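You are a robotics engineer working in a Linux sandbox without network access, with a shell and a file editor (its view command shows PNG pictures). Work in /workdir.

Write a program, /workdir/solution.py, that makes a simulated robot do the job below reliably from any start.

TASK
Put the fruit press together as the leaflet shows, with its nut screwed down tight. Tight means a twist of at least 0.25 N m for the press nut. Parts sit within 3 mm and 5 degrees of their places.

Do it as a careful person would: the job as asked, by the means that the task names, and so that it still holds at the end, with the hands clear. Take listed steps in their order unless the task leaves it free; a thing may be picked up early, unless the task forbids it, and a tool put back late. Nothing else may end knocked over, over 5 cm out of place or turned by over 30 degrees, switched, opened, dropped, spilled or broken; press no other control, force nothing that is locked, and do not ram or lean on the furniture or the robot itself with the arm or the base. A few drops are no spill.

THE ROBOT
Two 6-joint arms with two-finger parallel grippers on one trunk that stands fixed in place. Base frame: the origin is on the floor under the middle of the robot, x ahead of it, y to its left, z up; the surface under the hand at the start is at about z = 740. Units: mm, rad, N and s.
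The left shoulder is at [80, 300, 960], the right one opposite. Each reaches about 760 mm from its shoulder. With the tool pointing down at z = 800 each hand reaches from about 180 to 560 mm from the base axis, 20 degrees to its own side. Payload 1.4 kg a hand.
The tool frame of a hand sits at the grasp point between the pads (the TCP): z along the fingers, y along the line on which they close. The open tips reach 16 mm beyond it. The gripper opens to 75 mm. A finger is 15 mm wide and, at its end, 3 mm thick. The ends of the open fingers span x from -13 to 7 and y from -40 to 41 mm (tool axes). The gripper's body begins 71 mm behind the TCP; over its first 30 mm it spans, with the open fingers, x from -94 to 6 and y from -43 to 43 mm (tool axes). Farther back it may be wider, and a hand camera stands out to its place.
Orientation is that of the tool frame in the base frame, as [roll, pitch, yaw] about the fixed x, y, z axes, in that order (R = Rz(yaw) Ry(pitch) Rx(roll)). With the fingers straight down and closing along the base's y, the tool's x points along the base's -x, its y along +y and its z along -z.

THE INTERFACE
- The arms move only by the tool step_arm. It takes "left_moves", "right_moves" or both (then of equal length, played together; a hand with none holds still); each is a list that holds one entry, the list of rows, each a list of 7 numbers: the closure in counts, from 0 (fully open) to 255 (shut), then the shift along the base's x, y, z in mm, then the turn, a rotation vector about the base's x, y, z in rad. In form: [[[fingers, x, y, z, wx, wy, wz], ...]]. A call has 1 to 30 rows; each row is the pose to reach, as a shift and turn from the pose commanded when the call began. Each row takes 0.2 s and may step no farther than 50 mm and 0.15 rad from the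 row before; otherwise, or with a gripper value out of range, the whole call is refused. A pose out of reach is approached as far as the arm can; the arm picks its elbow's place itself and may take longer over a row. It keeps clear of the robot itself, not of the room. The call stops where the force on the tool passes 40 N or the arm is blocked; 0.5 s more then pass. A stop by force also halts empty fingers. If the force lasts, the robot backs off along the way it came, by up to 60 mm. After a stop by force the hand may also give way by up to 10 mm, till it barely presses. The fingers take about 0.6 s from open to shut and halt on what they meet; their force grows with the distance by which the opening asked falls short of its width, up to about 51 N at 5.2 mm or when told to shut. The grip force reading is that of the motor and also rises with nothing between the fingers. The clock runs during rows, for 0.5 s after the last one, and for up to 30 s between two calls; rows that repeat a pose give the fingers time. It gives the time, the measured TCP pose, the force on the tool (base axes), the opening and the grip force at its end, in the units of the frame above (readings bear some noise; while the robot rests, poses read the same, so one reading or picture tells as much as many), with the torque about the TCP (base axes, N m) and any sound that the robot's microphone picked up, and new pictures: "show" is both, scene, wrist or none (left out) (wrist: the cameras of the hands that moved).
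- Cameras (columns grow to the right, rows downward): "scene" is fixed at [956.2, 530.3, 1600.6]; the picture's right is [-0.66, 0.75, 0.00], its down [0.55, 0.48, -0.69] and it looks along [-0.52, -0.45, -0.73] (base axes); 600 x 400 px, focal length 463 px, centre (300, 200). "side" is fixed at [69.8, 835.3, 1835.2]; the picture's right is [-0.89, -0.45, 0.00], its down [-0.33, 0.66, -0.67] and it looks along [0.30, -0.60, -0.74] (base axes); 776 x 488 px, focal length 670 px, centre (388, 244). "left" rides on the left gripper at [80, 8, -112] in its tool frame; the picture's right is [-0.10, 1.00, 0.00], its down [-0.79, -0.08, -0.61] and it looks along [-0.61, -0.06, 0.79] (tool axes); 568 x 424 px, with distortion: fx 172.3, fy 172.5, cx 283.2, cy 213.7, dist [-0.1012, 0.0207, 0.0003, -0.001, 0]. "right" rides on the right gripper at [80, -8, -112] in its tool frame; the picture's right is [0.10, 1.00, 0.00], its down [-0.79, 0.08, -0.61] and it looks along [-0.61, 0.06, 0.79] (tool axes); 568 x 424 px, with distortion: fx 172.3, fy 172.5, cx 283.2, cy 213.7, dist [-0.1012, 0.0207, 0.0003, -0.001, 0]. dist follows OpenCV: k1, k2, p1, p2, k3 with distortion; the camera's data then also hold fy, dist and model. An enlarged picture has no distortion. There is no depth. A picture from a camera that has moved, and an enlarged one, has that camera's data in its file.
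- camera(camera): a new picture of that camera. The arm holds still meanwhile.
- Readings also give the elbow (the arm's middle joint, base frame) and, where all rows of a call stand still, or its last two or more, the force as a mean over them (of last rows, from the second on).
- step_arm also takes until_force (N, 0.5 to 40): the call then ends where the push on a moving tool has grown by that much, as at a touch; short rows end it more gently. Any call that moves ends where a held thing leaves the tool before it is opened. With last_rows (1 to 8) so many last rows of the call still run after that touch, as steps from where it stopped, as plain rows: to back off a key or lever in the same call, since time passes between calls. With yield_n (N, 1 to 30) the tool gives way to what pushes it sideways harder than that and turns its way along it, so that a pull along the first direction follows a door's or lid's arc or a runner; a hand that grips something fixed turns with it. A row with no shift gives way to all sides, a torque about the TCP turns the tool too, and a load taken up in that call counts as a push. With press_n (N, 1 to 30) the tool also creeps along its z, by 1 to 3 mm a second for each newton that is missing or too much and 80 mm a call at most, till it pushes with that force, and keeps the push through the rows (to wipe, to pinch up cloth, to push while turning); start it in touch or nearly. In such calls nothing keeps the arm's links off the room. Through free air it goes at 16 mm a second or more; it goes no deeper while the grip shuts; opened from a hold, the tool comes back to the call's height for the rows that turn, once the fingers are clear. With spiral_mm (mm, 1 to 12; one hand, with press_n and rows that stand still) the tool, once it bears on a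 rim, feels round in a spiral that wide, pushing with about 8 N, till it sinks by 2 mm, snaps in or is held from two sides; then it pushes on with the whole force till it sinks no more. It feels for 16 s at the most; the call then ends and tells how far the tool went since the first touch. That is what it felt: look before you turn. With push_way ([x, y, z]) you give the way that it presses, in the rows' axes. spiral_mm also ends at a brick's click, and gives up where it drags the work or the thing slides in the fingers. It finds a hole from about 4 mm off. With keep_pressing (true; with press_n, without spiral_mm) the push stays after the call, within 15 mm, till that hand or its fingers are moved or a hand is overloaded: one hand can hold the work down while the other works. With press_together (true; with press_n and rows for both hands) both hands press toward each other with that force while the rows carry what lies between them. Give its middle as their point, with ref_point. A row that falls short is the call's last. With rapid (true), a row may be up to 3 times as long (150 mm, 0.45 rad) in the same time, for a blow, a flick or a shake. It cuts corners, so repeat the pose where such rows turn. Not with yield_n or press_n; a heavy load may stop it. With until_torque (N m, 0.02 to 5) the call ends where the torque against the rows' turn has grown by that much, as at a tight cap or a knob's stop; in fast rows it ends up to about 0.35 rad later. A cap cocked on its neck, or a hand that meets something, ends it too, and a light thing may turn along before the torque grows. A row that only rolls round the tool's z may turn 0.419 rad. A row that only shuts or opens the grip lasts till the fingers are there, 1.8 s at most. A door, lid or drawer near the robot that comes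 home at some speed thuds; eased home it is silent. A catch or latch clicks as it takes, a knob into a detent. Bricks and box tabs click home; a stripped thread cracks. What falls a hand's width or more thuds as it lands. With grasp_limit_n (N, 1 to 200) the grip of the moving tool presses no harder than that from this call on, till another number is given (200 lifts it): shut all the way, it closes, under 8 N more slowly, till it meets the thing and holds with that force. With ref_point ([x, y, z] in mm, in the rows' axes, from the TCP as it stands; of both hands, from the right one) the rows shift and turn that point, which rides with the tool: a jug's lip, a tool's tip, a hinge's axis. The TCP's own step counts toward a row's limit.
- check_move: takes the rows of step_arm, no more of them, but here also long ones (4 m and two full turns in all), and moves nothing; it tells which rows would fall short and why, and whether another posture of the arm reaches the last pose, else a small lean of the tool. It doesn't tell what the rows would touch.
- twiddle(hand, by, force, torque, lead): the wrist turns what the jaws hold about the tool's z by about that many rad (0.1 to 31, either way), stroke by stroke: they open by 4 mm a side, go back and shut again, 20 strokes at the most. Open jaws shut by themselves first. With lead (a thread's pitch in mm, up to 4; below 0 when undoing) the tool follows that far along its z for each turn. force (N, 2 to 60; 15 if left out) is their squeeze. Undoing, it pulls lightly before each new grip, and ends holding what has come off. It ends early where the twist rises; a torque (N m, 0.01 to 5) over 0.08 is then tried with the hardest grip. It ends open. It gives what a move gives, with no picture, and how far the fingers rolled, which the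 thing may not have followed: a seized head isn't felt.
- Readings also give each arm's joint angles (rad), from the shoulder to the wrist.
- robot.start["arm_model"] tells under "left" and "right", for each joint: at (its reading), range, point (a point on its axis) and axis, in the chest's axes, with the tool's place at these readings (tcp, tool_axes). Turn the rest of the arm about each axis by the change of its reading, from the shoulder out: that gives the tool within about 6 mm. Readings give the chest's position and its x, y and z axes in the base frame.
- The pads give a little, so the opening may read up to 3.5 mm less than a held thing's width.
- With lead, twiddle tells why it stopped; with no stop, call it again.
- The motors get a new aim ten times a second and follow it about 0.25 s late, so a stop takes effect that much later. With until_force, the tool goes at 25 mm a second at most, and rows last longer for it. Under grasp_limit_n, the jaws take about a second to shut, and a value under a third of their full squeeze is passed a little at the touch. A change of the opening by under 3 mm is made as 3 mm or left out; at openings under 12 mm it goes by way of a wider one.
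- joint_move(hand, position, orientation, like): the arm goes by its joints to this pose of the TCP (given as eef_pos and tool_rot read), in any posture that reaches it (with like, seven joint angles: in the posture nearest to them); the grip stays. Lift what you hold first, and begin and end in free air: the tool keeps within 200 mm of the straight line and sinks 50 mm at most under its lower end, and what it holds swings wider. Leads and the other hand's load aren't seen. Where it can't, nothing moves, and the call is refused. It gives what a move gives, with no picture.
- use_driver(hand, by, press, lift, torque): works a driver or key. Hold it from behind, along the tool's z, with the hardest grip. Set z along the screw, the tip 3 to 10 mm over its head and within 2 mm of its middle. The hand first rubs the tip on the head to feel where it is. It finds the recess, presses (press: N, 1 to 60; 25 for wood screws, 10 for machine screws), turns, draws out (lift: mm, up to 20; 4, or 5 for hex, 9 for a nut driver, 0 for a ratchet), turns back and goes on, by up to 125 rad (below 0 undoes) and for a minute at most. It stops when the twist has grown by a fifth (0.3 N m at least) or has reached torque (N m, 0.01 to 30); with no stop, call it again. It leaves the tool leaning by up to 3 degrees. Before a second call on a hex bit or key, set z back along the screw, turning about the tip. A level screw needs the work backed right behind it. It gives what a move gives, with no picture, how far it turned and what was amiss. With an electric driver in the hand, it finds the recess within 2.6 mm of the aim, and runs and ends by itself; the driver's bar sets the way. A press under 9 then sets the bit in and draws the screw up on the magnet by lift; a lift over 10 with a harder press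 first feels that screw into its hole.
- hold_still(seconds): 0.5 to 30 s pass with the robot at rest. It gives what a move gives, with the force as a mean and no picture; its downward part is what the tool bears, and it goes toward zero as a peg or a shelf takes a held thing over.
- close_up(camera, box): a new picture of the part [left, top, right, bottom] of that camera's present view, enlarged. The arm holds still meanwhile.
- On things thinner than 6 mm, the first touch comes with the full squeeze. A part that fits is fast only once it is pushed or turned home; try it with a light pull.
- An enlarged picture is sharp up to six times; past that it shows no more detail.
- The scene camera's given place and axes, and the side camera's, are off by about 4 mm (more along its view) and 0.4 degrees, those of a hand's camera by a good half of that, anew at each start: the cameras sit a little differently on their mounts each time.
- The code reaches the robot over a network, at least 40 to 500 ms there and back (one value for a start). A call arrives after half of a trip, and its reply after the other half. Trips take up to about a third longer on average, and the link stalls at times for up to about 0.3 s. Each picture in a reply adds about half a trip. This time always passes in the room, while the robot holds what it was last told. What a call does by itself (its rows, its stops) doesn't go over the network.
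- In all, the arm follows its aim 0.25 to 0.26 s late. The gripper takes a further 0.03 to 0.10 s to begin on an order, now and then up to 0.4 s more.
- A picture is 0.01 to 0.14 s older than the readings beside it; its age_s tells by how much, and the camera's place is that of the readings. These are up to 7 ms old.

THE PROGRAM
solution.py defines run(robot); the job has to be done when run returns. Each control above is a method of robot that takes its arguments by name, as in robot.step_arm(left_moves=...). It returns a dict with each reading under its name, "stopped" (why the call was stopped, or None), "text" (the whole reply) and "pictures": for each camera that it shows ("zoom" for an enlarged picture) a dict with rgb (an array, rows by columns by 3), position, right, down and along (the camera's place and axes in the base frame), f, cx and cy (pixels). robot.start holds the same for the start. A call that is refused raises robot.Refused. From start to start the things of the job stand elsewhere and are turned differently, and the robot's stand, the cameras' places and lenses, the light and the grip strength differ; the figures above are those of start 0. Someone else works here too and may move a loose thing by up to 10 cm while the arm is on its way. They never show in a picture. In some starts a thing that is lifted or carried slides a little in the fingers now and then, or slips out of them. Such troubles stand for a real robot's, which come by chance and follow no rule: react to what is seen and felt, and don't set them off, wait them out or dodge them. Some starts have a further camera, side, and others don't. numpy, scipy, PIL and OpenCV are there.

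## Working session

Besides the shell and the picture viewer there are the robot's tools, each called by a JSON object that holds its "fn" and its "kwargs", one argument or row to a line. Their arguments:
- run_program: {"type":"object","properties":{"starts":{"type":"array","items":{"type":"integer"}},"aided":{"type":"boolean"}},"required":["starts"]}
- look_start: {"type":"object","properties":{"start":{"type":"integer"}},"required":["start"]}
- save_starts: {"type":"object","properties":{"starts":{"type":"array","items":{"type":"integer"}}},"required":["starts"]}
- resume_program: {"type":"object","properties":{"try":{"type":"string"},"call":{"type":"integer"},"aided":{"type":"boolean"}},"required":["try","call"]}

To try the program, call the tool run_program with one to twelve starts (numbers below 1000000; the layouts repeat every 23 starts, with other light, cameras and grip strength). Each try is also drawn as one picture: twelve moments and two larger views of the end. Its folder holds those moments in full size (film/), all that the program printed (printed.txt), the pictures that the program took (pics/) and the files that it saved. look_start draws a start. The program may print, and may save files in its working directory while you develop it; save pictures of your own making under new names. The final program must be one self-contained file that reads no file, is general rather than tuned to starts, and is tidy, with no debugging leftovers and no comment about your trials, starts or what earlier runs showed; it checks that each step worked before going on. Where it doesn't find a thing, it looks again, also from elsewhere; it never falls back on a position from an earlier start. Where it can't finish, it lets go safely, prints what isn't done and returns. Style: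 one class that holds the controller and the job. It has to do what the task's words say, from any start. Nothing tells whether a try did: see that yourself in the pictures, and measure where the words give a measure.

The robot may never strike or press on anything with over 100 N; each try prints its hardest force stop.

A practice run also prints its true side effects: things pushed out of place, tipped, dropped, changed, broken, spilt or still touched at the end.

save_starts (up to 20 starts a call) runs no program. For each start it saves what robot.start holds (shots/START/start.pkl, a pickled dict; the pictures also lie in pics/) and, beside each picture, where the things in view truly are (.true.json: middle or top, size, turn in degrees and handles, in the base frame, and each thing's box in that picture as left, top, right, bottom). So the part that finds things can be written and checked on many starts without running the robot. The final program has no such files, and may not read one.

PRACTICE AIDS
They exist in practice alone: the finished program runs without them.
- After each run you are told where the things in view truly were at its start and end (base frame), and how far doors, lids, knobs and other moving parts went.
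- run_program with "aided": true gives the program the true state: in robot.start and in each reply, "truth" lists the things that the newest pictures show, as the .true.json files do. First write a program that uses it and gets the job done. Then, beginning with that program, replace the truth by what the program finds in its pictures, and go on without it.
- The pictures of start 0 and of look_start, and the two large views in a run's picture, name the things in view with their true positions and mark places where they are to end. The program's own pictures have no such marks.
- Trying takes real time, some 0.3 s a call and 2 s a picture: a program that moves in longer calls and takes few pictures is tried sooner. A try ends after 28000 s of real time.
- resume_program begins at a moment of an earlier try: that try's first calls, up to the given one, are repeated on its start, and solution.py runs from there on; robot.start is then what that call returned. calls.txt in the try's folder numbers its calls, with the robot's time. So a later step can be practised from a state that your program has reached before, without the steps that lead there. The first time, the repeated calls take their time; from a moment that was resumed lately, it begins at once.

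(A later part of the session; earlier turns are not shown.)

```bash
cd /workdir; cat src/c_parts.py src/d_vision.py
```

```text
# ------------------------------------------------------------------------------------------------------- parts
# A part's origin lies under its middle, on what it stands on. The base's x points away from its spout.

FLOOR, WALL_TOP, SPINDLE_TOP = 45.0, 65.6, 165.4
PLATE_TOP = FLOOR + 22
BLOCK_TOP = PLATE_TOP + 66
STAVE_TOP = FLOOR + 100
NUT_SEAT = BLOCK_TOP + 16
BAR_HEIGHT, CRANK_RADIUS = 29.6, 48.0  # on the nut
RACK_SLOTS = 42.0 * np.arange(-2, 3)
PAD, TIP = np.array([-2.0, 0, 9]), np.array([0.0, 0, 15])  # in the tool frame
FINGERTIP = np.array([(-6, 0, 16), (6.5, 0, 16)])


def drum(radius, z0, z1, look=BENCH):
    return plain(lathe([(0, z0), (radius, z0), (radius, z1), (0, z1)], look))


def base_shape():
    wall = lathe([(95.2, FLOOR), (98.5, 41.2), (100.5, 41.2), (102.33, 65), (98.1, 65)], RED, (-2.977, 2.977), 4)
    outer = (wall.marks[:, 0, 2] > 60) | (np.hypot(*wall.marks[:, 0, :2].T) > 100)
    pocket = join([box(57.87, 61.91, -11, 11, FLOOR, WALL_TOP, RED), box(72.42, 77.56, -11, 11, FLOOR, WALL_TOP, RED)])
    divider = loft([level([(65.6, -3.5), (74.05, -6.1), (74.05, 6.1), (65.6, 3.5)], z) for z in (FLOOR, 65.8)], RED)
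    foot = box(95, 126.1, -13.6, 13.6, 0, 6.4, RED)
    half = join([box(-135.3, -98, 15.73, 19.44, FLOOR, 65, RED), box(-112.95, -109.05, 11, 15.73, FLOOR, 64, RED),
                 box(-121.8, -117.85, 11, 15.73, FLOOR, 64, RED), box(-2, 2, 8.9, 58, FLOOR, 53, RED)])
    return join([plain(wall), only_marks(wall, outer), drum(100, 41.2, FLOOR, RED), half, mirrored(half),
                 box(-135.3, -95, -19.3, 19.3, 41.2, FLOOR, RED),
                 around(join([moved(pocket, standing(yaw=np.pi / 10)), divider]), 10),
                 around(join([plain(foot), only_marks(foot, foot.marks[:, 0, 0] > 110)]), 3), drum(8.16, FLOOR, 99.6, RED),
                 lathe([(0, 99.6), (8.16, 99.6), (8.16, 163), (4.4, SPINDLE_TOP), (0, SPINDLE_TOP)], STEEL)])


def plate_shape():
    angles = np.arccos(3 / 56) * np.linspace(-1, 1, 31)
    arc = list(56.1 * np.column_stack([np.cos(angles), np.sin(angles)]))

    def slab(outline, step=np.inf):
        return loft([level(outline, 0), level(outline, 22)], OAK, step)

    side = join([slab([(3, 10), (55, 10)] + arc[18::2]), box(5, 28, 39.1, 46.1, 22, 29.7, OAK, top=(2, 2))])
    return join([only_marks(slab(arc + [(3.1, 9.9), (9.8, 9.9), (9.8, -9.9), (3.1, -9.9)], 3.0)), side, mirrored(side),
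                 slab([(9.8, -10), (55, -10), (56, 0), (55, 10), (9.8, 10)]), box(16, 49.8, -12.1, 12.1, 22, 42, OAK)])


def rack_shape():
    ends = zip([-101.8, *(RACK_SLOTS + 5.9)], [*(RACK_SLOTS - 5.9), 101.8])
    return join([box(-101.8, 101.8, -30, 30, 0, 7, PINE, step=4)] + [box(a, b, -30, 30, 7, 27.4, PINE) for a, b in ends])


def holder_shape():
    return join([box(-20.7, 20.7, -25, 25, 0, 7, PINE), around(box(2.9, 20.7, -25, 25, 7, 17.5, PINE), 2)])


def hoop_shape():
    lip = lathe([(62.7, 20), (77.2, 20), (77.2, 22), (62.7, 22)], STEEL, step=5)
    shown = (lip.marks[:, 0, 2] > 21) | (np.hypot(*lip.marks[:, 0, :2].T) < 64)
    return join([plain(lip), only_marks(lip, shown), plain(lathe([(75.2, 0), (77.2, 0), (77.2, 20), (75.2, 20)], STEEL))])


def collar_shape():
    return join([lathe([(8.73, 0), (18.05, 0), (18.05, 16), (8.73, 16)], IRON),
                 lathe([(17, 0), (28.05, 0), (28.05, 8.9), (17, 8.9)], IRON)])


def nut_shape():
    bar = lathe([(0, 17), (6.1, 17), (6.1, 58.2), (3.8, 60.5), (0, 60.5)], STEEL)
    return join([lathe([(0, 0), (17, 0), (17, 36.5), (12.8, 40.7), (0, 40.7)], RED, step=2),
                 around(moved(bar, pose([0, 0, BAR_HEIGHT], about(1, np.pi / 2))), 2)])


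def tool_turn(yaw, lean):
    """The tool pointing down, leaned forward about its closing line, then turned about the vertical."""
    return about(2, yaw) @ about(1, -np.asarray(lean)) @ DOWNWARD


def grip_table(grips):
    """Tool poses in a part's frame, their widths, and how little each is liked. Each entry of grips holds the yaw of
    the closing line, the width, places of the pads and heights of the fingertips."""
    tools, widths, costs = [], [], []
    for rank, (closing, width, places, heights) in enumerate(grips):
        for yaw, lean, xy, height in product((closing - np.pi / 2, closing + np.pi / 2), np.radians(range(-40, 71, 5)),
                                             places, heights):
            R = tool_turn(yaw, lean)
            tools.append(pose(np.r_[xy - (R @ PAD)[:2], height - (FINGERTIP @ R.T)[:, 2].min()], R))
            widths.append(width)
            costs.append(0.8 * (lean - 0.2) ** 2 + 0.01 * np.linalg.norm(xy - np.mean(places, 0)) + 0.04 * (height - heights[0])
                         + 0.3 * rank)
    return SimpleNamespace(tools=np.array(tools), widths=np.array(widths), costs=np.array(costs))


def kind(name, shape, turns, solid=None, mass=0.0, grips=(), approach=(), fits=None, drop=0):
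    """A kind of part. turns, fits: how often in a full turn it looks alike, and fits its place. solid: what stands in
    the hand's way. approach: the stops (aside along its x, height) on the way into its place, the last one just over
    its guides."""
    solid = solid or plain(shape)
    skin = np.vstack([shape.marks[:, 0]] + solid.corners)
    skin = skin[np.unique((skin / 9).round(), axis=0, return_index=True)[1]]
    return SimpleNamespace(name=name, shape=shape, turns=turns, fits=fits or turns, solid=solid, skin=skin, mass=mass, drop=drop,
                           grips=grip_table(grips), approach=np.array([(x, 0, z) for x, z in approach], float),
                           middle=(skin.min(0) + skin.max(0)) / 2, size=np.linalg.norm(np.ptp(skin, axis=0)) / 2)


def loaded(stand, part, places):
    """A stand with the parts in it, as one thing to look for."""
    pieces = [(stand, np.eye(4))] + [(part, T) for T in places]
    whole = kind(part.name, join([moved(piece.shape, T) for piece, T in pieces]), stand.turns, stand.solid)
    whole.pieces = pieces
    return whole


def likes(T, turns):
    return T @ pose(R=about(2, 2 * np.pi * np.arange(turns) / turns))


def along_y(*ys):
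    return [(0, y) for y in ys]


BASE = kind('base', base_shape(), 1, join([
    around(loft([level([(55, -15), (101, -27), (101, 27), (55, 15)], z) for z in (40, 66)], RED), 12), drum(60, 40, 54),
    drum(8.3, 54, SPINDLE_TOP), box(-136, -95, -20, 20, 40, 65.5, RED),
    around(join([box(80, 105, -14, 14, 0, 40, RED), box(95, 127, -14, 14, 0, 12, RED)]), 3)]))
RACK = kind('rack', rack_shape(), 2, box(-102, 102, -30, 30, 0, 28, PINE))
HOLDER = kind('holder', holder_shape(), 2, box(-21, 21, -25, 25, 0, 18, PINE))
STRAINER = kind('strainer', box(-1.6, 1.6, -14.9, 14.9, 0, 36, STEEL, step=2), 2, mass=0.02,
                grips=[(0, 3, along_y(-4, 0, 4), [23.5])], approach=[(0, 34), (0, 23)])
PLATE = kind('half plate', plate_shape(), 1, mass=0.08, approach=[(12, 40), (0, 25)],
             grips=[(np.pi / 2, 24, [(x, 0) for x in (22, 27, 33, 38, 42)], [25, 29, 32]),
                    (0, 34, [(33, y) for y in (-8, -4, 0, 4, 8)], [25, 29]),
                    (np.pi / 2, 7, list(product((11, 17), (-42.6, 42.6))), [22])])
BLOCK = kind('block', box(-12, 12, -40.1, 40.1, 0, 66, BEECH), 2, mass=0.09, approach=[(8, 34), (0.5, 12)],
             grips=[(0, 24, along_y(-34, -30, -23, -12, 0, 12, 23, 30, 34), [42, 48, 53])])
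STAVE = kind('stave', box(-5.05, 5.05, -16.5, 16.5, 0, 100, OAK, top=(1.8, 2), foot=(1.8, 2)), 2, mass=0.025,
             grips=[(0, 10, along_y(-6, -3, 0, 3, 6), [76, 80]), (np.pi / 2, 33, [(0, 0)], [78, 84])],
             approach=[(0, 36), (0, 24)])
HOOP = kind('hoop', hoop_shape(), 36, mass=0.2, grips=[(0, 15, [(70, 0)], [10])], approach=[(0, 34), (0, 23)], drop=8)
COLLAR = kind('collar', collar_shape(), 24, join([drum(28, 0, 9), drum(18, 9, 16)]), 0.2,
              grips=[(0, 36, [(0, 0)], [8.5])], approach=[(0, 48), (0, 37)])
NUT = kind('nut', nut_shape(), 2, join([drum(17, 0, 41), box(-60.5, 60.5, -6, 6, 23.5, 35.7, STEEL)]), 0.29,
           grips=[(np.pi / 2, 34, [(0, 0)], [14])], approach=[(0, 19), (0, 9)], fits=24)

# Stands, with the places of what they hold at the start.
STANDS = [(RACK, STAVE, [standing(x, 0, 8) for x in RACK_SLOTS]), (HOLDER, STRAINER, [standing(z=8)])]
TRUNK = join([drum(50, 0, 900), plain(box(-130, 130, -380, 380, 0, 180, BENCH))])
LEAFLET_ZONE = loft([level(rect(190, 500, -320, 230), 0), level(rect(350, 400, -320, 230), 250)], BENCH, np.inf)

# The leaflet's steps: each part and its place on the base.
STAVE_ANGLES = np.radians([18, -18, 54, -54, -90, 90, 126, -126, 162, -162])
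STEPS = ([(STRAINER, standing(-115.4, 0, FLOOR))]
         + [(PLATE, standing(0, 0, FLOOR, yaw)) for yaw in (0, np.pi)]
         + [(BLOCK, standing(yaw=yaw) @ standing(25.5, 0, PLATE_TOP)) for yaw in (np.pi / 2, -np.pi / 2)]
         + [(STAVE, standing(yaw=yaw) @ standing(67.2, 0, FLOOR)) for yaw in STAVE_ANGLES]
         + [(HOOP, standing(z=STAVE_TOP - 19)), (COLLAR, standing(z=BLOCK_TOP)), (NUT, standing(z=SPINDLE_TOP - 5))])


# ----------------------------------------------------------------------------------------------------- gripper

# A finger's sections in the tool frame: z, back x, front x, inner y and outer y (from the pad's face).
FINGER = np.array([(16, -7.4, 5.8, 0.4, 2.2), (10, -9.6, 6.5, 0, 3.4), (-2, -20.5, 5.4, 0.2, 5.9),
                   (-20, -36.1, 7.8, 1.3, 8.8), (-42, -57.6, 6.6, 3.0, 19.5), (-60, -94, 7, 3, 25)])


@cache
def gripper_shape(opening):
    rings = [level(rect(back, front, opening / 2 + inner, opening / 2 + outer), z) for z, back, front, inner, outer in FINGER]
    finger = join([loft([rings[i + 1], rings[i]], RUBBER, 2.0) for i in range(len(rings) - 1)])
    finger = join([plain(finger), only_marks(finger, (np.abs(finger.marks[:, 1, 2]) > 0.1) & (finger.marks[:, 0, 2] > -30))])
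    return join([finger, mirrored(finger), plain(box(-94, 8, -64, 64, -88, -57, RUBBER))])


@cache
def gripper_balls(opening):
    """Balls (x, y, z, radius) that fill the gripper and its camera."""
    balls = []
    for z in (14.7, 11.5, 8, 4, 0, -4, -8.5, -13, -18, -24, -31, -39, -49):
        radius = np.interp(-z, [-16, 9, 25, 36, 46], [2.4, 7, 13, 18, 25]) / 2
        back = np.interp(-z, [-16, 4, 20, 34, 41, 49], [-6, -20, -35, -50, -60, -90])
        xs = np.linspace(7 - radius, back + 1.3 * radius, int((7 - back) / max(3.5, 1.3 * radius)) + 1)
        balls += [(x, side * (opening / 2 + radius), z, radius) for x in xs for side in (1, -1)]
    balls += [(x, y, -73, 14) for x in (-83, -63, -44, -24, -4) for y in (-33, -11, 11, 33)]
    balls += [(-44, 0, -100, 32), (-44, 0, -130, 32), (-44, 0, -170, 42), (-82, 0, -97, 17), (86, 0, -118, 20)]
    return np.array(balls + [(x, 0, -121, 9) for x in range(-10, 70, 14)])


def placed_balls(tools, balls):
    return balls[:, :3] @ tools[:, :3, :3].transpose(0, 2, 1) + tools[:, None, :3, 3]


def clearance(centres, radii, obstacles, far=30.0):
    """For each set of balls (sets x balls x 3), its least distance to the bench and to the (solid, pose) pairs."""
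    x, y, z = np.moveaxis(centres, -1, 0).copy()
    least, reach = (z - BENCH_Z - radii).min(1, initial=far), radii + far
    west, east, south, north, under = x - reach, x + reach, y - reach, y + reach, z - reach
    for solid, T in obstacles:
        corners = apply(T, np.vstack(solid.corners))
        low, high = corners.min(0), corners.max(0)
        sets, balls = np.nonzero((under < high[2]) & (east > low[0]) & (west < high[0]) & (north > low[1]) & (south < high[1]))
        if len(sets):
            local = ((centres[sets, balls] - T[:3, 3]) @ T[:3, :3]).T
            gaps = np.min([(faces[:, :3] @ local - faces[:, 3:]).max(0) for faces in solid.planes], 0)
            np.minimum.at(least, sets, gaps - radii[balls])
    return least


def arm_shape(hand, q):
    """Rough solids for an arm's links, as they hide things from the scene camera."""
    T, points, axes = chain(hand, q)
    ends = [*points[1:5], apply(T, [-44, 0, -88])]
    links = []
    for a, b, across in zip(ends, ends[1:], [*axes[1:4], T[:3, 1]]):
        along = unit(b - a)
        link = plain(box(-42, 42, -42, 42, -30, np.linalg.norm(b - a) + 10, RUBBER, step=np.inf))
        links.append(moved(link, pose(a, np.column_stack([np.cross(across, along), across, along]))))
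    return join(links)


# ------------------------------------------------------------------------------------------------------ vision

def new_view(picture):
    """A picture as a pinhole view: colours, lens and the camera's pose."""
    rgb, f = picture['rgb'], picture['f']
    centre = np.array([picture['cx'], picture['cy']]) - 0.5
    if picture.get('dist') is not None:
        lens, straight = (np.array([[f, 0, centre[0]], [0, fy, centre[1]], [0, 0, 1]]) for fy in (picture['fy'], f))
        rgb = cv2.undistort(rgb, lens, np.array(picture['dist'], float), None, straight)
    axes = Rotation.from_matrix(np.column_stack([picture['right'], picture['down'], picture['along']])).as_matrix()
    return SimpleNamespace(rgb=cv2.GaussianBlur(rgb.astype(np.float32), (0, 0), 0.7), f=f, centre=centre,
                           size=np.array(rgb.shape[1::-1]), camera=pose(picture['position'], axes), slopes={},
                           screens=[])


def project(view, points):
    P = apply(inv(view.camera), points)
    return view.centre + view.f * P[..., :2] / np.maximum(P[..., 2:], 1e-3), P[..., 2]


def sample(image, uv):
    flat = uv.reshape(-1, 2).astype(np.float32)
    padded = np.vstack([flat, np.zeros((1000 - len(flat) % 1000, 2), np.float32)]).reshape(-1, 1000, 2)
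    got = cv2.remap(image, padded, None, cv2.INTER_LINEAR, borderMode=cv2.BORDER_REPLICATE)
    return got.reshape(-1, *image.shape[2:])[:len(flat)].reshape(uv.shape[:-1] + image.shape[2:])


def visible_edges(view, shape, T, others):
    """The marks of a shape at T that the view shows among other (shape, pose) pairs, each with its place in the
    picture, the way out across it, and the change of colour to be expected that way."""
    eye, R = view.camera[:3, 3], T[:3, :3]
    marks, looks = marks_from(shape, apply(inv(T), eye))
    P, tangent, n1, n2 = apply(T, marks[:, 0]), marks[:, 1] @ R.T, marks[:, 2] @ R.T, marks[:, 3] @ R.T
    ray = unit(P - eye)
    f1, f2 = -(n1 * ray).sum(1), -(n2 * ray).sum(1)
    swap = (f2 > f1)[:, None]
    n1, n2, f1, f2 = np.where(swap, n2, n1), np.where(swap, n1, n2), np.maximum(f1, f2), np.minimum(f1, f2)
    uv, depth = project(view, P)
    keep = (f1 > 0.02) & (depth > 20) & (uv > 4).all(1) & (uv < view.size - 5).all(1)
    keep &= (np.abs((tangent * ray).sum(1)) < 0.97) & (((n1 * n2).sum(1) < 0.8) | (f2 < 0))
    index = np.nonzero(keep)[0]
    P, uv, tangent, n1, n2, f2, ray, looks = (a[keep] for a in (P, uv, tangent, n1, n2, f2, ray, looks))
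    beyond = np.cross(tangent, n1)
    across = unit(np.cross(tangent, ray))
    across *= np.sign((across * beyond).sum(1) * (beyond * n2).sum(1))[:, None]
    aim = P + 0.5 * np.where((f2 > 0)[:, None], unit(n1 + n2), across) - eye
    length, aim = np.linalg.norm(aim, axis=1), unit(aim)
    reach = np.maximum((BENCH_Z - eye[2]) / np.minimum(aim[:, 2], -1e-6), length)
    normal, look = np.tile(UP, (len(P), 1)), np.full(len(P), BENCH)
    for other, S in [(shape, T)] + others + view.screens:
        t, n, seen = cast(other, (eye - S[:3, 3]) @ S[:3, :3], aim @ S[:3, :3])
        nearer = t < reach
        reach[nearer], normal[nearer], look[nearer] = t[nearer], n[nearer] @ S[:3, :3].T, seen[nearer]
    crease = f2 > 0.03
    normal[crease], look[crease] = n2[crease], looks[crease]
    change = LOOKS[look] - LOOKS[looks]
    change[:, 0] += 0.6 * (np.maximum(normal[:, 2], -0.3) - np.maximum(n1[:, 2], -0.3))
    strength = np.sqrt(change ** 2 @ TRUST)
    keep = (reach > length - np.where(crease, 0.3, 1.6)) & (strength > 0.2)
    index, P, uv, across, tangent, change, strength = (a[keep] for a in (index, P, uv, across, tangent, change, strength))
    way = unit(project(view, P + 0.5 * tangent)[0] - uv)[:, ::-1] * [1, -1]
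    way *= np.sign((way * (project(view, P + 0.5 * across)[0] - uv)).sum(1, keepdims=True))
    return SimpleNamespace(index=index, local=marks[index, 0], uv=uv, way=way,
                           weights=change * TRUST / (strength * (0.1 + 0.15 * strength))[:, None])


def pixel_motion(view, points, origin):
    """How points move in the picture (n x 2 x 6) when they are twisted about the origin."""
    Q = apply(inv(view.camera), points)
    slant = np.concatenate([np.tile(np.eye(2), (len(Q), 1, 1)), -(Q[:, :2] / Q[:, 2:])[..., None]], 2)
    shift = slant @ view.camera[:3, :3].T * (view.f / Q[:, 2])[:, None, None]
    return np.concatenate([shift, np.cross((points - origin)[:, None], shift)], 2)


def edge_peaks(view, edges, span):
    """Places within span pixels across each edge that show its change of colour, and how well (0 to 1)."""
    way = edges.way[:, None]
    line = edges.uv[:, None] + np.arange(-span - 2, span + 3)[:, None] * way
    colours = sum(sample(view.rgb, line + s * way[..., ::-1] * [1, -1]) for s in (-2, 0, 2)) / 3
    mean = cv2.blur(colours, (13, 1), borderType=cv2.BORDER_REPLICATE)[:, 1:-1] + 12
    slope = np.einsum('nkc,nc->nk', (colours[:, 2:] - colours[:, :-2]) / mean, edges.weights @ CHANNELS)
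    a, b, c = slope[:, :-2], slope[:, 1:-1], slope[:, 2:]
    places = np.arange(-span, span + 1) + np.clip(0.5 * (a - c) / np.minimum(a - 2 * b + c, -1e-6), -0.5, 0.5)
    return places, np.where((b >= a) & (b > c) & (b > 0.15), b ** 2 / (b ** 2 + 0.5), 0)


def nearest_peaks(places, scores, expected, spread):
    weights = scores * np.exp(-0.5 * ((places - expected[:, None]) / spread) ** 2)
    total = weights.sum(1)
    return (weights * places).sum(1) / np.maximum(total, 1e-9), total / (total + 0.15)


def agreement(view, edges, uv, blur):
    """For each placing uv (placings x marks x 2) of the edges, how well the blurred picture bears them out."""
    if blur not in view.slopes:
        shades = cv2.GaussianBlur(np.log(view.rgb + 12) @ CHANNELS.T.astype(np.float32), (0, 0), blur)
        view.slopes[blur] = [cv2.Sobel(shades, -1, 1 - k, k) * (blur / 8) for k in (0, 1)]
    slope = sum(np.einsum('pnc,nc->pn', sample(view.slopes[blur][k], uv), edges.weights * edges.way[:, k:k + 1])
                for k in (0, 1))
    slope = np.maximum(slope, 0) ** 2
    return (slope / (slope + 0.5)).mean(1)


def thinned(edges, most):
    keep = np.linspace(0, len(edges.uv) - 1, min(most, len(edges.uv))).astype(int)
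    return SimpleNamespace(**{key: value[keep] for key, value in vars(edges).items()})


def rough_fit(views, shape, T, cov, others):
    """The likeliest pose of a shape within its doubt, by trying many in ever narrower rounds."""
    root = np.linalg.cholesky(cov)
    seen = [(view, thinned(visible_edges(view, shape, T, others), 200)) for view in views]
    seen = [(view, e, pixel_motion(view, apply(T, e.local), T[:3, 3]) @ root) for view, e in seen if len(e.uv) > 5]
    if not seen:
        return T
    pixels = np.concatenate([motion.reshape(-1, 6) for _, _, motion in seen])
    power, ways = np.linalg.eigh(pixels.T @ pixels * 2 / len(pixels))
    power = np.sqrt(np.maximum(power, 1e-9))
    rng = np.random.default_rng(0)
    best = np.zeros((1, 6))
    for blur, reach in ((8, np.inf), (4, 8), (2, 4)) if power.max() > 16 else ((4, np.inf), (2, 4)):
        draws = rng.normal(size=(3000 if reach == np.inf else 1200, 6)) * np.minimum(1.3, reach / power) @ ways.T
        draws = np.vstack([best, best[rng.integers(len(best), size=len(draws))] + draws])
        scores = sum(agreement(view, e, e.uv + np.einsum('nak,pk->pna', motion, draws), blur)
                     for view, e, motion in seen) / len(seen) - 0.003 * (draws ** 2).sum(1)
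        best = draws[np.argsort(-scores)[:20]]
    return twist(T, root @ best[0])


def fit(views, shape, prior, cov, others, rough=True):
    """Fits a shape to the edges in the views. Gives its pose, what the edges tell about that pose (information), the
    share of its marks that they bear out (support) and the count of those in view."""
    T = rough_fit(views, shape, prior, cov, others) if rough else prior
    stiffness = np.linalg.inv(cov)
    information, support = np.zeros((6, 6)), np.zeros(0)
    for span, spreads in ((12, (5, 4, 3)), (7, (3, 2, 2)), (4, (1.5, 1.2, 1.2, 1.2))):
        seen = [(view, visible_edges(view, shape, T, others)) for view in views]
        seen = [(view, e, edge_peaks(view, e, span)) for view, e in seen if len(e.uv) > 3]
        for spread in np.repeat(spreads, 2) if seen else ():
            rows, misses, support = [], [], []
            for view, e, peaks in seen:
                points = apply(T, e.local)
                expected = ((project(view, points)[0] - e.uv) * e.way).sum(1)
                found, weight = nearest_peaks(*peaks, expected, spread)
                rows.append(np.einsum('na,nak->nk', e.way, pixel_motion(view, points, T[:3, 3])))
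                misses.append(found - expected)
                support.append(weight)
            rows, misses, support = np.vstack(rows), np.concatenate(misses), np.concatenate(support)
            weighted = rows.T * support / (2 * spread) ** 2
            information = weighted @ rows
            T = twist(T, np.linalg.solve(information + stiffness, 1.3 * weighted @ misses - stiffness @ offset(T, prior)))
    return SimpleNamespace(pose=T, information=information, support=support.sum() / (len(support) + 3),
                           count=len(support))


def in_frame(view, points):
    uv, depth = project(view, points)
    return (depth > 20) & (uv > 0).all(-1) & (uv < view.size).all(-1)


def colour_match(view, shape, T, shifts):
    """For each shift of a shape, the share of its solids at which the view shows their colour."""
    probes = slice(None, None, len(shape.looks) // 12 + 1)
    tints = LOOKS[shape.looks, 1:][probes]
    seen = sample(view.tints, project(view, apply(T, packed(shape)[1][probes]) + shifts[:, None])[0])
    return (np.linalg.norm(seen - tints, axis=2) < np.maximum(0.65 * np.linalg.norm(tints, axis=1), 0.22)).mean(1)


def search(views, part, rest, places, most):
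    """Likely poses of a part that rests (a pose on the bench) at any turn near one of the places, the best first."""
    count = int(np.ceil(2 * np.pi * part.size / part.turns / 15))
    cells = np.unique(places // 180, axis=0, return_inverse=True)[1].ravel()
    for view in views:
        view.tints = cv2.blur(np.log(view.rgb + 8) @ CHANNELS[1:].T.astype(np.float32), (3, 3))
        view.tints -= np.median(sample(view.tints, project(view, places)[0]), 0).clip(-0.15, 0.15)
    found = []
    for cell, yaw in product(np.unique(cells), 2 * np.pi / part.turns * np.arange(count) / count):
        T, shifts = standing(yaw=yaw) @ rest, places[cells == cell]
        scores = np.zeros(len(shifts))
        for view in views:
            match = colour_match(view, part.shape, T, shifts) * in_frame(view, apply(T, part.middle) + shifts)
            keep = match > 0.55
            if keep.any():
                near = shifts[keep].mean(0)
                edges = thinned(visible_edges(view, part.shape, shifted(T, near), []), 90)
                if len(edges.uv) > 10:
                    blur = np.clip(round(4 * view.f / np.linalg.norm(near - view.camera[:3, 3])), 2, 8)
                    uv = project(view, apply(T, edges.local) + shifts[keep][:, None])[0]
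                    scores[keep] += agreement(view, edges, uv, blur) * match[keep]
        found += [(scores[i], shifted(T, shifts[i])) for i in np.argsort(-scores)[:6] if scores[i] > 0]
    poses = []
    for score, T in sorted(found, key=lambda item: -item[0]):
        if len(poses) < most and all(np.linalg.norm(offset(T, other) * [1, 1, 1, 50, 50, 50]) > 16 for other in poses):
            poses.append(T)
    return poses
```

```bash
cd /workdir; cat -n src/e_job.py
```

```text
     1	
     2	
     3	# --------------------------------------------------------------------------------------------------------- job
     4	
     5	HOVER, LIFT = 40.0, 30.0  # over a grip: where the hand looks from, and how far it lifts straight up
     6	GAP_TO_TAKE, GAP_TO_LEAVE = 14.0, 8.0  # how much wider than a part the fingers open
     7	TWIST = 750.0  # N mm, put on the nut: well over what counts as tight, as the joints' friction takes its share
     8	GOOD = 2.6  # the merit of a grip that needs no better
     9	FOUND, SURE = 0.42, 0.58  # the least support of a fit that is believed: where a thing is expected, and elsewhere
    10	
    11	
    12	class PressAssembler:
    13	    """Drives the arms and cameras, and puts the press together. A step that fails raises RuntimeError."""
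    14	
    15	    def __init__(self, robot):
    16	        self.robot = robot
    17	        self.errors = np.r_[np.zeros(9), ARM_TYPICAL, ARM_TYPICAL]
    18	        self.cov = np.diag(np.r_[30, 30, 0.1, [4] * 3, [0.005] * 3, ARM_SPREAD, ARM_SPREAD] ** 2)
    19	        self.arms = {hand: SimpleNamespace(closure=0, bias=np.zeros(6), held=None, hold=None, astray=True) for hand in SIDE}
    20	        self.read(robot.start)
    21	        self.lenses = {name: robot.start['pictures'][name] for name in ('scene', *SIDE)}
    22	        self.mounts = {name: new_view(lens).camera for name, lens in self.lenses.items()}
    23	        for hand, arm in self.arms.items():
    24	            arm.aim = arm.read
    25	            self.mounts[hand] = inv(arm.read) @ self.mounts[hand]
    26	        self.things, self.base, self.bench, self.working = [], None, None, None
    27	
    28	    # ---- state
    29	
    30	    def read(self, reply):
    31	        for hand, arm in self.arms.items():
    32	            arm.read = pose(reply[hand + '_eef_pos'], Rotation.from_euler('xyz', reply[hand + '_tool_rot']).as_matrix())
    33	            arm.joints, arm.opening = inverse(hand, arm.read), reply[hand + '_opening']
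    34	            arm.force = np.array(reply[hand + '_ft_force'])
    35	
    36	    def load(self, hand):
    37	        held = self.arms[hand].held
    38	        return held.part.mass if held else 0.0
    39	
    40	    def posture(self, hand, errors=None):
    41	        """The true joint angles."""
    42	        arm, errors = self.arms[hand], self.errors if errors is None else errors
    43	        return true_joints(hand, arm.joints, inverse(hand, arm.aim), self.load(hand), errors[ARM[hand]])
    44	
    45	    def tool(self, hand, errors=None):
    46	        """Where the tool truly is."""
    47	        errors = self.errors if errors is None else errors
    48	        return forward(hand, self.posture(hand, errors), errors[ARM[hand]])
    49	
    50	    def tool_for(self, hand, q):
    51	        return forward(hand, q, self.errors[ARM[hand]])
    52	
    53	    def posture_for(self, hand, T):
    54	        return inverse(hand, np.asarray(T), self.errors[ARM[hand]])
    55	
    56	    def room(self, hand, q):
    57	        return room(q - self.errors[ARM[hand]][OFFSETS])
    58	
    59	    def add(self, part, T):
    60	        self.things.append(SimpleNamespace(part=part, pose=T, placed=False, lost=False, failures=[]))
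    61	        return self.things[-1]
    62	
    63	    def move_held(self):
    64	        for hand, arm in self.arms.items():
    65	            if arm.held:
    66	                arm.held.pose = self.tool(hand) @ arm.hold
    67	
    68	    def shapes(self, but=None):
    69	        return [(thing.part.shape, thing.pose) for thing in self.things if thing is not but and not thing.lost]
    70	
    71	    def obstacles(self, but=None):
    72	        things = [(thing.part.solid, thing.pose) for thing in self.things if thing is not but and not thing.lost]
    73	        return things + [(TRUNK, standing(z=BENCH_Z))]
    74	
    75	    # ---- moving
    76	
    77	    def play(self, hand, aims, **options):
    78	        """Sends the arm through the aims. Gives the reason why it was stopped, if it was."""
    79	        arm, before, stopped = self.arms[hand], self.arms[hand].read, None
    80	        aims = [T for a, b in zip([arm.aim] + aims, aims) for T in between(a, b, 48, 0.145)]
    81	        for first in range(0, len(aims), 30):
    82	            rows = [[arm.closure, *offset(T, arm.aim).tolist()] for T in aims[first:first + 30]]
    83	            reply = self.robot.step_arm(**{hand + '_moves': [rows]}, **options)
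    84	            self.read(reply)
    85	            stopped = reply['stopped']
    86	            arm.aim = arm.read if stopped else aims[first:first + 30][-1]
    87	            if stopped:
    88	                arm.astray = True
    89	                break
    90	        rest = np.arange(len(self.errors))[ARM[hand]][REST]
    91	        kept = np.exp(-np.linalg.norm(arm.read[:3, 3] - before[:3, 3]) / 100)
    92	        self.errors[rest] *= kept
    93	        self.cov[rest] *= kept
    94	        self.cov[:, rest] *= kept
    95	        self.cov[rest, rest] += (1 - kept ** 2) * ARM_SPREAD[REST] ** 2
    96	        self.move_held()
    97	        return stopped
    98	
    99	    def follow(self, hand, postures, push=(0, 0, 0), free=True):
   100	        """Leads the tool through true postures, one a row, making up for the arm's errors, its lag and its load.
   101	        push: a force to be put on what the tool meets. free: the way is clear, so a miss tells of a bias."""
   102	        arm, errors, load = self.arms[hand], self.errors[ARM[hand]], self.load(hand)
   103	        last, travel, aims = self.posture(hand), 0, []
   104	        for q in postures:
   105	            last, travel, reading = q, 0.6 * travel + q - last, q - errors[OFFSETS]
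   106	            reading += q - true_joints(hand, reading, reading, load, errors)
   107	            point = apply(forward(hand, q), apply(arm.hold, arm.held.part.middle) if arm.held else PAD)
   108	            give = joint_torques(hand, q, point, push - load * GRAVITY) / STIFFNESS
   109	            aim = reading + LAG * travel / (np.abs(travel) + LAG_ONSET) + give + arm.bias
   110	            aims.append(forward(hand, within_range(aim)))
   111	        stopped = self.play(hand, aims)
   112	        if arm.held and arm.opening < arm.width - 2.5:
   113	            thing, arm.held = arm.held, None
   114	            thing.lost = True
   115	            raise RuntimeError(f'the {thing.part.name} slipped out of the fingers')
   116	        if stopped:
   117	            raise RuntimeError(f'the {hand} arm was stopped: {stopped}')
   118	        if free:
   119	            arm.bias = (arm.bias + 0.3 * (postures[-1] - self.posture(hand)).clip(-0.02, 0.02)).clip(-0.04, 0.04)
   120	
   121	    def glide(self, hand, T, pace=10.0, **options):
   122	        """Moves the tool straight to a pose, by pace mm a row."""
   123	        self.follow(hand, self.posture_for(hand, between(self.tool(hand), T, pace, 0.05)), **options)
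   124	
   125	    def servo(self, hand, T, point, tolerance):
   126	        """Glides to a pose again and again, till a point in the tool's frame has got there."""
   127	        for _ in range(6):
   128	            miss = apply(self.tool(hand), point) - apply(T, point)
   129	            if np.linalg.norm(miss * [1, 1, 0.6]) < tolerance:
   130	                return
   131	            self.glide(hand, T)
   132	        if np.linalg.norm(miss) > 4 + tolerance:
   133	            raise RuntimeError(f'the {hand} hand does not get to its aim')
   134	
   135	    def set_fingers(self, hand, opening):
   136	        """Notes the opening for the rows to come."""
   137	        self.arms[hand].closure = int(np.clip(round(255 * (1 - opening / 75)), 0, 255))
   138	
   139	    def move_fingers(self, hand, opening):
   140	        self.set_fingers(hand, opening)
   141	        self.play(hand, [self.arms[hand].aim] * 2)
   142	
   143	    def hazard(self, hand, ways):
   144	        """For straight ways in joint space (ways x steps x 6): their cost, and the clearance at each step."""
   145	        arm = self.arms[hand]
   146	        balls = gripper_balls(round(max(arm.opening, 75 * (1 - arm.closure / 255))))
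   147	        if arm.held:
   148	            balls = np.vstack([balls, level(apply(arm.hold, arm.held.part.skin), 0.5)])
   149	        centres = placed_balls(self.tool_for(hand, ways.reshape(-1, 6)), balls)
   150	        clear = clearance(centres, balls[:, 3], self.obstacles(arm.held)).reshape(ways.shape[:2])
   151	        cost = 1 + np.maximum(22 - clear, 0) ** 2 / 25 + 150 * np.maximum(2 - clear, 0)
   152	        if self.base:
   153	            zone = clearance(centres, balls[:, 3], [(LEAFLET_ZONE, self.base.pose)]).reshape(ways.shape[:2])
   154	            cost += np.maximum(10 - zone, 0) / 4
   155	        return cost.mean(1) * np.linalg.norm((ways[:, -1] - ways[:, 0]) * LEVERS, axis=1), clear
   156	
   157	    def exits(self, hand, q):
   158	        """The cheapest ways out of a posture into the open: (cost, posture) pairs."""
   159	        sideways = [r * about(2, yaw)[:, 0] for r in (45, 100) for yaw in np.arange(8) * np.pi / 4]
   160	        shifts = np.array([side + up * UP for side in [np.zeros(3)] + sideways for up in (0, 45)])
   161	        ends = self.posture_for(hand, shifted(self.tool_for(hand, q), shifts))
   162	        ends = np.vstack([ends - [0, back, 0, 0, 0, 0] for back in (0, 0.1, 0.2, 0.35)])[1:]
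   163	        ends = ends[self.room(hand, ends) > 0.02]
   164	        costs, clear = self.hazard(hand, np.linspace(q, ends, 9, axis=1))
   165	        best = np.argsort(costs + 25 * (30 - clear[:, -1]))[:6]
   166	        high = np.argsort(costs - 3 * forward(hand, ends)[:, 2, 3])[:4]
   167	        return [(0.0, q)] + [(costs[i], ends[i]) for i in {*best, *high}]
   168	
   169	    def route(self, hand, goal):
   170	        """Postures, one a row, that lead to the goal well clear of everything, and slowly where it is tight."""
   171	        start = self.posture(hand)
   172	
   173	        def line(a, b):
   174	            return np.linspace(a, b, int(np.linalg.norm((b - a) * LEVERS) / 12) + 2)
   175	
   176	        options = []
   177	        for (out, a), (back, b) in product(self.exits(hand, start), self.exits(hand, goal)):
   178	            for middle in ([], [(a + b) / 2 - [0, 0.25, -0.1, 0, 0, 0]], [(a + b) / 2 - [0, 0.5, -0.4, 0, 0, 0]]):
   179	                corners = np.array([a, *middle, b])
   180	                if not middle or self.room(hand, middle[0]) > 0:
   181	                    options.append((out + back + np.linalg.norm(np.diff(corners, axis=0) * LEVERS, axis=1).sum(),
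   182	                                    out + back, corners))
   183	        least, best = np.inf, None
   184	        for bound, cost, corners in sorted(options, key=lambda option: option[0])[:150]:
   185	            if bound > 0.9 * least:
   186	                break
   187	            cost += sum(self.hazard(hand, line(a, b)[None])[0][0] for a, b in zip(corners, corners[1:]))
   188	            if cost < least:
   189	                least, best = cost, [start, *corners, goal]
   190	        way = np.vstack([line(a, b) for a, b in zip(best, best[1:])])
   191	        steps = np.linalg.norm(np.diff(way, axis=0) * LEVERS, axis=1)
   192	        gone = np.r_[0, np.cumsum(steps)]
   193	        pace = np.minimum(1.6 * self.hazard(hand, way[None])[1][0], 12 + 0.5 * np.minimum(gone, gone[-1] - gone)).clip(8, 42)
   194	        rows = np.r_[0, np.cumsum(steps / pace[1:])]
   195	        return np.column_stack([np.interp(np.linspace(0, rows[-1], int(rows[-1]) + 2)[1:], rows, q) for q in way.T])
   196	
   197	    def travel(self, hand, T):
   198	        """Takes the tool to a pose, after parking the other arm."""
   199	        if self.working not in (None, hand):
   200	            self.park(self.working)
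   201	        self.working = hand
   202	        self.find_aim(hand)
   203	        self.follow(hand, self.route(hand, self.posture_for(hand, T)))
   204	
   205	    def find_aim(self, hand):
   206	        """Sets the commanded pose anew where it isn't known, as at the start and after a stop."""
   207	        arm = self.arms[hand]
   208	        if arm.astray:
   209	            T = forward(hand, (arm.joints - [0, 0.02, 0, 0, 0, 0]).clip(JOINT_LOW + 0.03, JOINT_HIGH - 0.03))
   210	            self.read(self.robot.joint_move(hand=hand, position=T[:3, 3].tolist(),
   211	                                            orientation=Rotation.from_matrix(T[:3, :3]).as_euler('xyz').tolist()))
   212	            arm.aim, arm.astray = T, False
   213	
   214	    def park(self, hand):
   215	        """Folds an arm away to its side, where it hides the least from the scene camera."""
   216	        eye = self.mounts['scene'][:3, 3]
   217	        rays = unit(self.work_area(60) - eye)
   218	        postures = [np.array([SIDE[hand] * turn, -0.05, 1.65, 1.4, 0, 0]) for turn in (0.9, 1.3, 1.7, 2.1)]
   219	        hidden = [np.isfinite(cast(arm_shape(hand, q), eye, rays)[0]).mean() + 0.02 * abs(q[0]) for q in postures]
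   220	        self.find_aim(hand)
   221	        self.follow(hand, self.route(hand, postures[np.argmin(hidden)]))
   222	        self.working = None
   223	
   224	    # ---- seeing
   225	
   226	    def camera_pose(self, camera, errors):
   227	        if camera == 'scene':
   228	            return twist(self.mounts[camera], errors[SCENE])
   229	        seat = errors[ARM[camera]][SEAT]
   230	        return self.tool(camera, errors) @ self.mounts[camera] @ pose(seat[:3], rot(seat[3:]))
   231	
   232	    def look(self, camera, points):
   233	        """An enlarged view of the points."""
   234	        lens, T = self.lenses[camera], self.camera_pose(camera, self.errors)
   235	        size, P = np.array(lens['rgb'].shape[1::-1]), apply(inv(T), points)
   236	        slant = P[:, :2] / np.maximum(P[:, 2], 0.5 * np.linalg.norm(P[:, :2], axis=1))[:, None]
   237	        k1, k2 = lens.get('dist', (0, 0))[:2]
   238	        off_axis = (slant ** 2).sum(1, keepdims=True)
   239	        uv = ([lens['cx'], lens['cy']] + lens['f'] * slant * (1 + k1 * off_axis + k2 * off_axis ** 2)).clip(0, size)
   240	        half = size / 2 * np.clip(((np.ptp(uv, axis=0) + 10) / size).max(), 1 / 6, 0.9)
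   241	        middle = ((uv.min(0) + uv.max(0)) / 2).clip(half, size - half)
   242	        box = np.r_[middle - half, middle + half].tolist()
   243	        view = new_view(self.robot.close_up(camera=camera, box=box)['pictures']['zoom'])
   244	        view.name, view.camera = camera, T
   245	        for hand, arm in self.arms.items():
   246	            view.screens.append((gripper_shape(round(arm.opening)), self.tool(hand)))
   247	            if hand != camera:
   248	                view.screens.append((arm_shape(hand, self.posture(hand)), np.eye(4)))
   249	        return view
   250	
   251	    def press_pose(self, errors):
   252	        return standing(errors[0], errors[1], BENCH_Z, errors[2])
   253	
   254	    def learn(self, view, shape, place, others):
   255	        """Fits a landmark, whose pose place() gives, and corrects the errors by it, as a Kalman filter does."""
   256	        taken = np.r_[PRESS, ARM.get(view.name, SCENE)]
   257	
   258	        def seen(errors):
   259	            return view.camera @ inv(self.camera_pose(view.name, errors)) @ place(errors)
   260	
   261	        def slopes(errors):
   262	            here, J = seen(errors), np.zeros((6, len(errors)))
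   263	            for i in taken:
   264	                J[:, i] = offset(seen(errors + 1e-5 * (np.arange(len(errors)) == i)), here) / 1e-5
   265	            return here, J, J @ self.cov @ J.T + doubt(0.15, 0.15, 0.0005, 0.0005)
   266	
   267	        here, J, spread = slopes(self.errors)
   268	        found = fit([view], shape, here, spread, others)
   269	        if found.support < FOUND or found.count < 30:
   270	            return False
   271	        errors = self.errors
   272	        for again in (False, True, True):
   273	            if again:
   274	                here, J, spread = slopes(errors)
   275	            errors = self.errors + self.cov @ J.T @ np.linalg.solve(spread, offset(found.pose, here) + J @ (errors - self.errors))
   276	        gain = J @ self.cov
   277	        self.cov = self.cov - gain.T @ found.information @ np.linalg.solve(np.eye(6) + spread @ found.information, gain)
   278	        self.cov = (self.cov + self.cov.T) / 2
   279	        change = self.press_pose(errors) @ inv(self.press_pose(self.errors))
   280	        self.errors = errors
   281	        for thing in self.things:
   282	            thing.pose = change @ thing.pose
   283	        self.move_held()
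   284	        view.camera = self.camera_pose(view.name, errors)
   285	        return True
   286	
   287	    def look_at_press(self, hand, points):
   288	        """Views of the points from the hand and from the scene camera, each set right by the base in it."""
   289	        base = apply(self.base.pose, BASE.skin)
   290	        near = base[np.linalg.norm((base - points.mean(0))[:, :2], axis=1) < 85]
   291	        views = []
   292	        for camera, landmark in (('scene', base), (hand, near)):
   293	            views.append(self.look(camera, np.vstack([points, landmark])))
   294	            self.learn(views[-1], BASE.shape, self.press_pose, self.shapes(self.base))
   295	        for view in views:
   296	            view.camera = self.camera_pose(view.name, self.errors)
   297	        return views
   298	
   299	    def work_area(self, step):
   300	        """Places on the bench where things may be: around the press, or before the robot till that is found."""
   301	        if self.base:
   302	            return apply(self.base.pose, level(np.mgrid[-230:290:step, -480:480:step].reshape(2, -1).T, 0))
   303	        return level(np.mgrid[300:720:step, -500:600:step].reshape(2, -1).T, BENCH_Z)
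   304	
   305	    def viewpoint(self, hand, target, distance, slant, swing):
   306	        """A tool pose whose camera sees the target from about so far, so much off the vertical, and so far round."""
   307	        bearing = bearing_of(hand, target)
   308	        wishes = np.array(list(product(distance * np.array([1, 1.15, 1.3, 1.6, 2]), np.arange(0.2, 1.2, 0.1),
   309	                                       swing * np.array([1, 0.7, 0.4, 0]))))
   310	        far, slants, swings = wishes.T
   311	        eyes = target - far[:, None] * tool_turn(bearing + swings, slants)[:, :, 2]
   312	        R = tool_turn(bearing + swings, slants - 0.15)
   313	        tools = pose(eyes - R @ self.mounts[hand][:3, 3], R)
   314	        balls = gripper_balls(75)
   315	        fine = (self.room(hand, self.posture_for(hand, tools)) > 0.12) & (tools[:, 2, 3] > BENCH_Z + 165)
   316	        fine &= clearance(placed_balls(tools, balls), balls[:, 3], self.obstacles()) > 25
   317	        if not fine.any():
   318	            raise RuntimeError(f'the {hand} hand finds no place to look from')
   319	        misfit = np.abs((wishes - [distance, slant, swing]) / [150, 0.4, 0.6]).sum(1)
   320	        return tools[np.argmin(np.where(fine, misfit, np.inf))]
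   321	
   322	    def nearest_hand(self, points):
   323	        return min(SIDE, key=lambda hand: np.linalg.norm(points.mean(0) - SHOULDER[hand]))
   324	
   325	    def find(self, part, sights, count=1):
   326	        """Up to count poses at which a part stands on the bench. sights: pairs of views and places that they show."""
   327	        fits = []
   328	        for views, places in sights:
   329	            places = places[clearance(places[:, None] + 6 * UP, np.zeros(1), self.obstacles()) > 3]
   330	            for T in search(views, part, pose(-part.middle * [1, 1, 0]), places, 3 + 3 * count):
   331	                each = [fit([view], part.shape, T, doubt(5, 2, 0.008, 0.1), self.shapes(), rough=False) for view in views]
   332	                counts = np.array([found.count for found in each])
   333	                best = max(each, key=lambda found: found.support * np.sqrt(found.count))
   334	                support = np.array([found.support for found in each]) @ counts / (counts.sum() + 10)
   335	                fits.append(((support + best.support) / 2, standing(*best.pose[:2, 3], BENCH_Z, yaw_of(best.pose))))
   336	        poses = []
   337	        for support, T in sorted(fits, key=lambda item: -item[0]):
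   338	            inside = apply(T, np.vstack([part.skin, (part.skin + part.middle) / 2]))[None] + 3 * UP
   339	            free = clearance(inside, np.zeros(inside.shape[1]), self.obstacles() + [(part.solid, S) for S in poses])[0] > -4
   340	            if len(poses) < count and support > SURE and free and all(np.linalg.norm(offset(T, S)[:3]) > 20 for S in poses):
   341	                poses.append(T)
   342	        return poses
   343	
   344	    def view_from_above(self, hand, points, slant, swing):
   345	        self.set_fingers(hand, 75)
   346	        self.travel(hand, self.viewpoint(hand, points.mean(0), 250 + 0.3 * np.ptp(points, axis=0).max(), slant, swing))
   347	        return self.look(hand, points)
   348	
   349	    def find_base(self):
   350	        for camera in ('scene', 'left', 'right'):
   351	            area = self.work_area(8)
   352	            view = self.look(camera, area) if camera == 'scene' else self.view_from_above(camera, area, 0.6, 0)
   353	            for T in self.find(BASE, [([view], area)]):
   354	                view = self.look(camera, apply(T, 1.3 * BASE.skin))
   355	                found = max((fit([view], BASE.shape, S, doubt(4, 4, 0.02, 0.05), []) for S in likes(T, 30)),
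   356	                            key=lambda found: found.support)
   357	                self.errors[PRESS] = *found.pose[:2, 3], yaw_of(found.pose)
   358	                if self.learn(view, BASE.shape, self.press_pose, []):
   359	                    self.base = self.add(BASE, self.press_pose(self.errors))
   360	                    return
   361	        raise RuntimeError('the base is not to be found')
   362	
   363	    def calibrate(self, hand):
   364	        """Learns an arm's errors from views of the base from several sides, and of its own fingers."""
   365	        self.set_fingers(hand, 40)
   366	        learnt = 0
   367	        for distance, slant, swing in ((330, 0.6, 0), (300, 0.5, 0.7), (280, 0.8, -0.7), (300, 0.4, -0.3), (350, 0.8, 0.3)):
   368	            self.travel(hand, self.viewpoint(hand, apply(self.base.pose, 60 * UP), distance, slant, swing))
   369	            view = self.look(hand, apply(self.base.pose, (1.1 if learnt else 1.4) * BASE.skin))
   370	            learnt += self.learn(view, BASE.shape, self.press_pose, self.shapes(self.base))
   371	            if learnt == 3:
   372	                return
   373	        raise RuntimeError(f'the {hand} camera does not make out the base')
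   374	
   375	    def learn_fingers(self, hand):
   376	        fingers = gripper_shape(round(self.arms[hand].opening))
   377	        view = self.look(hand, apply(self.tool(hand), fingers.marks[:, 0]))
   378	        view.screens = []
   379	        self.learn(view, fingers, lambda errors: self.tool(hand, errors), self.shapes())
   380	
```

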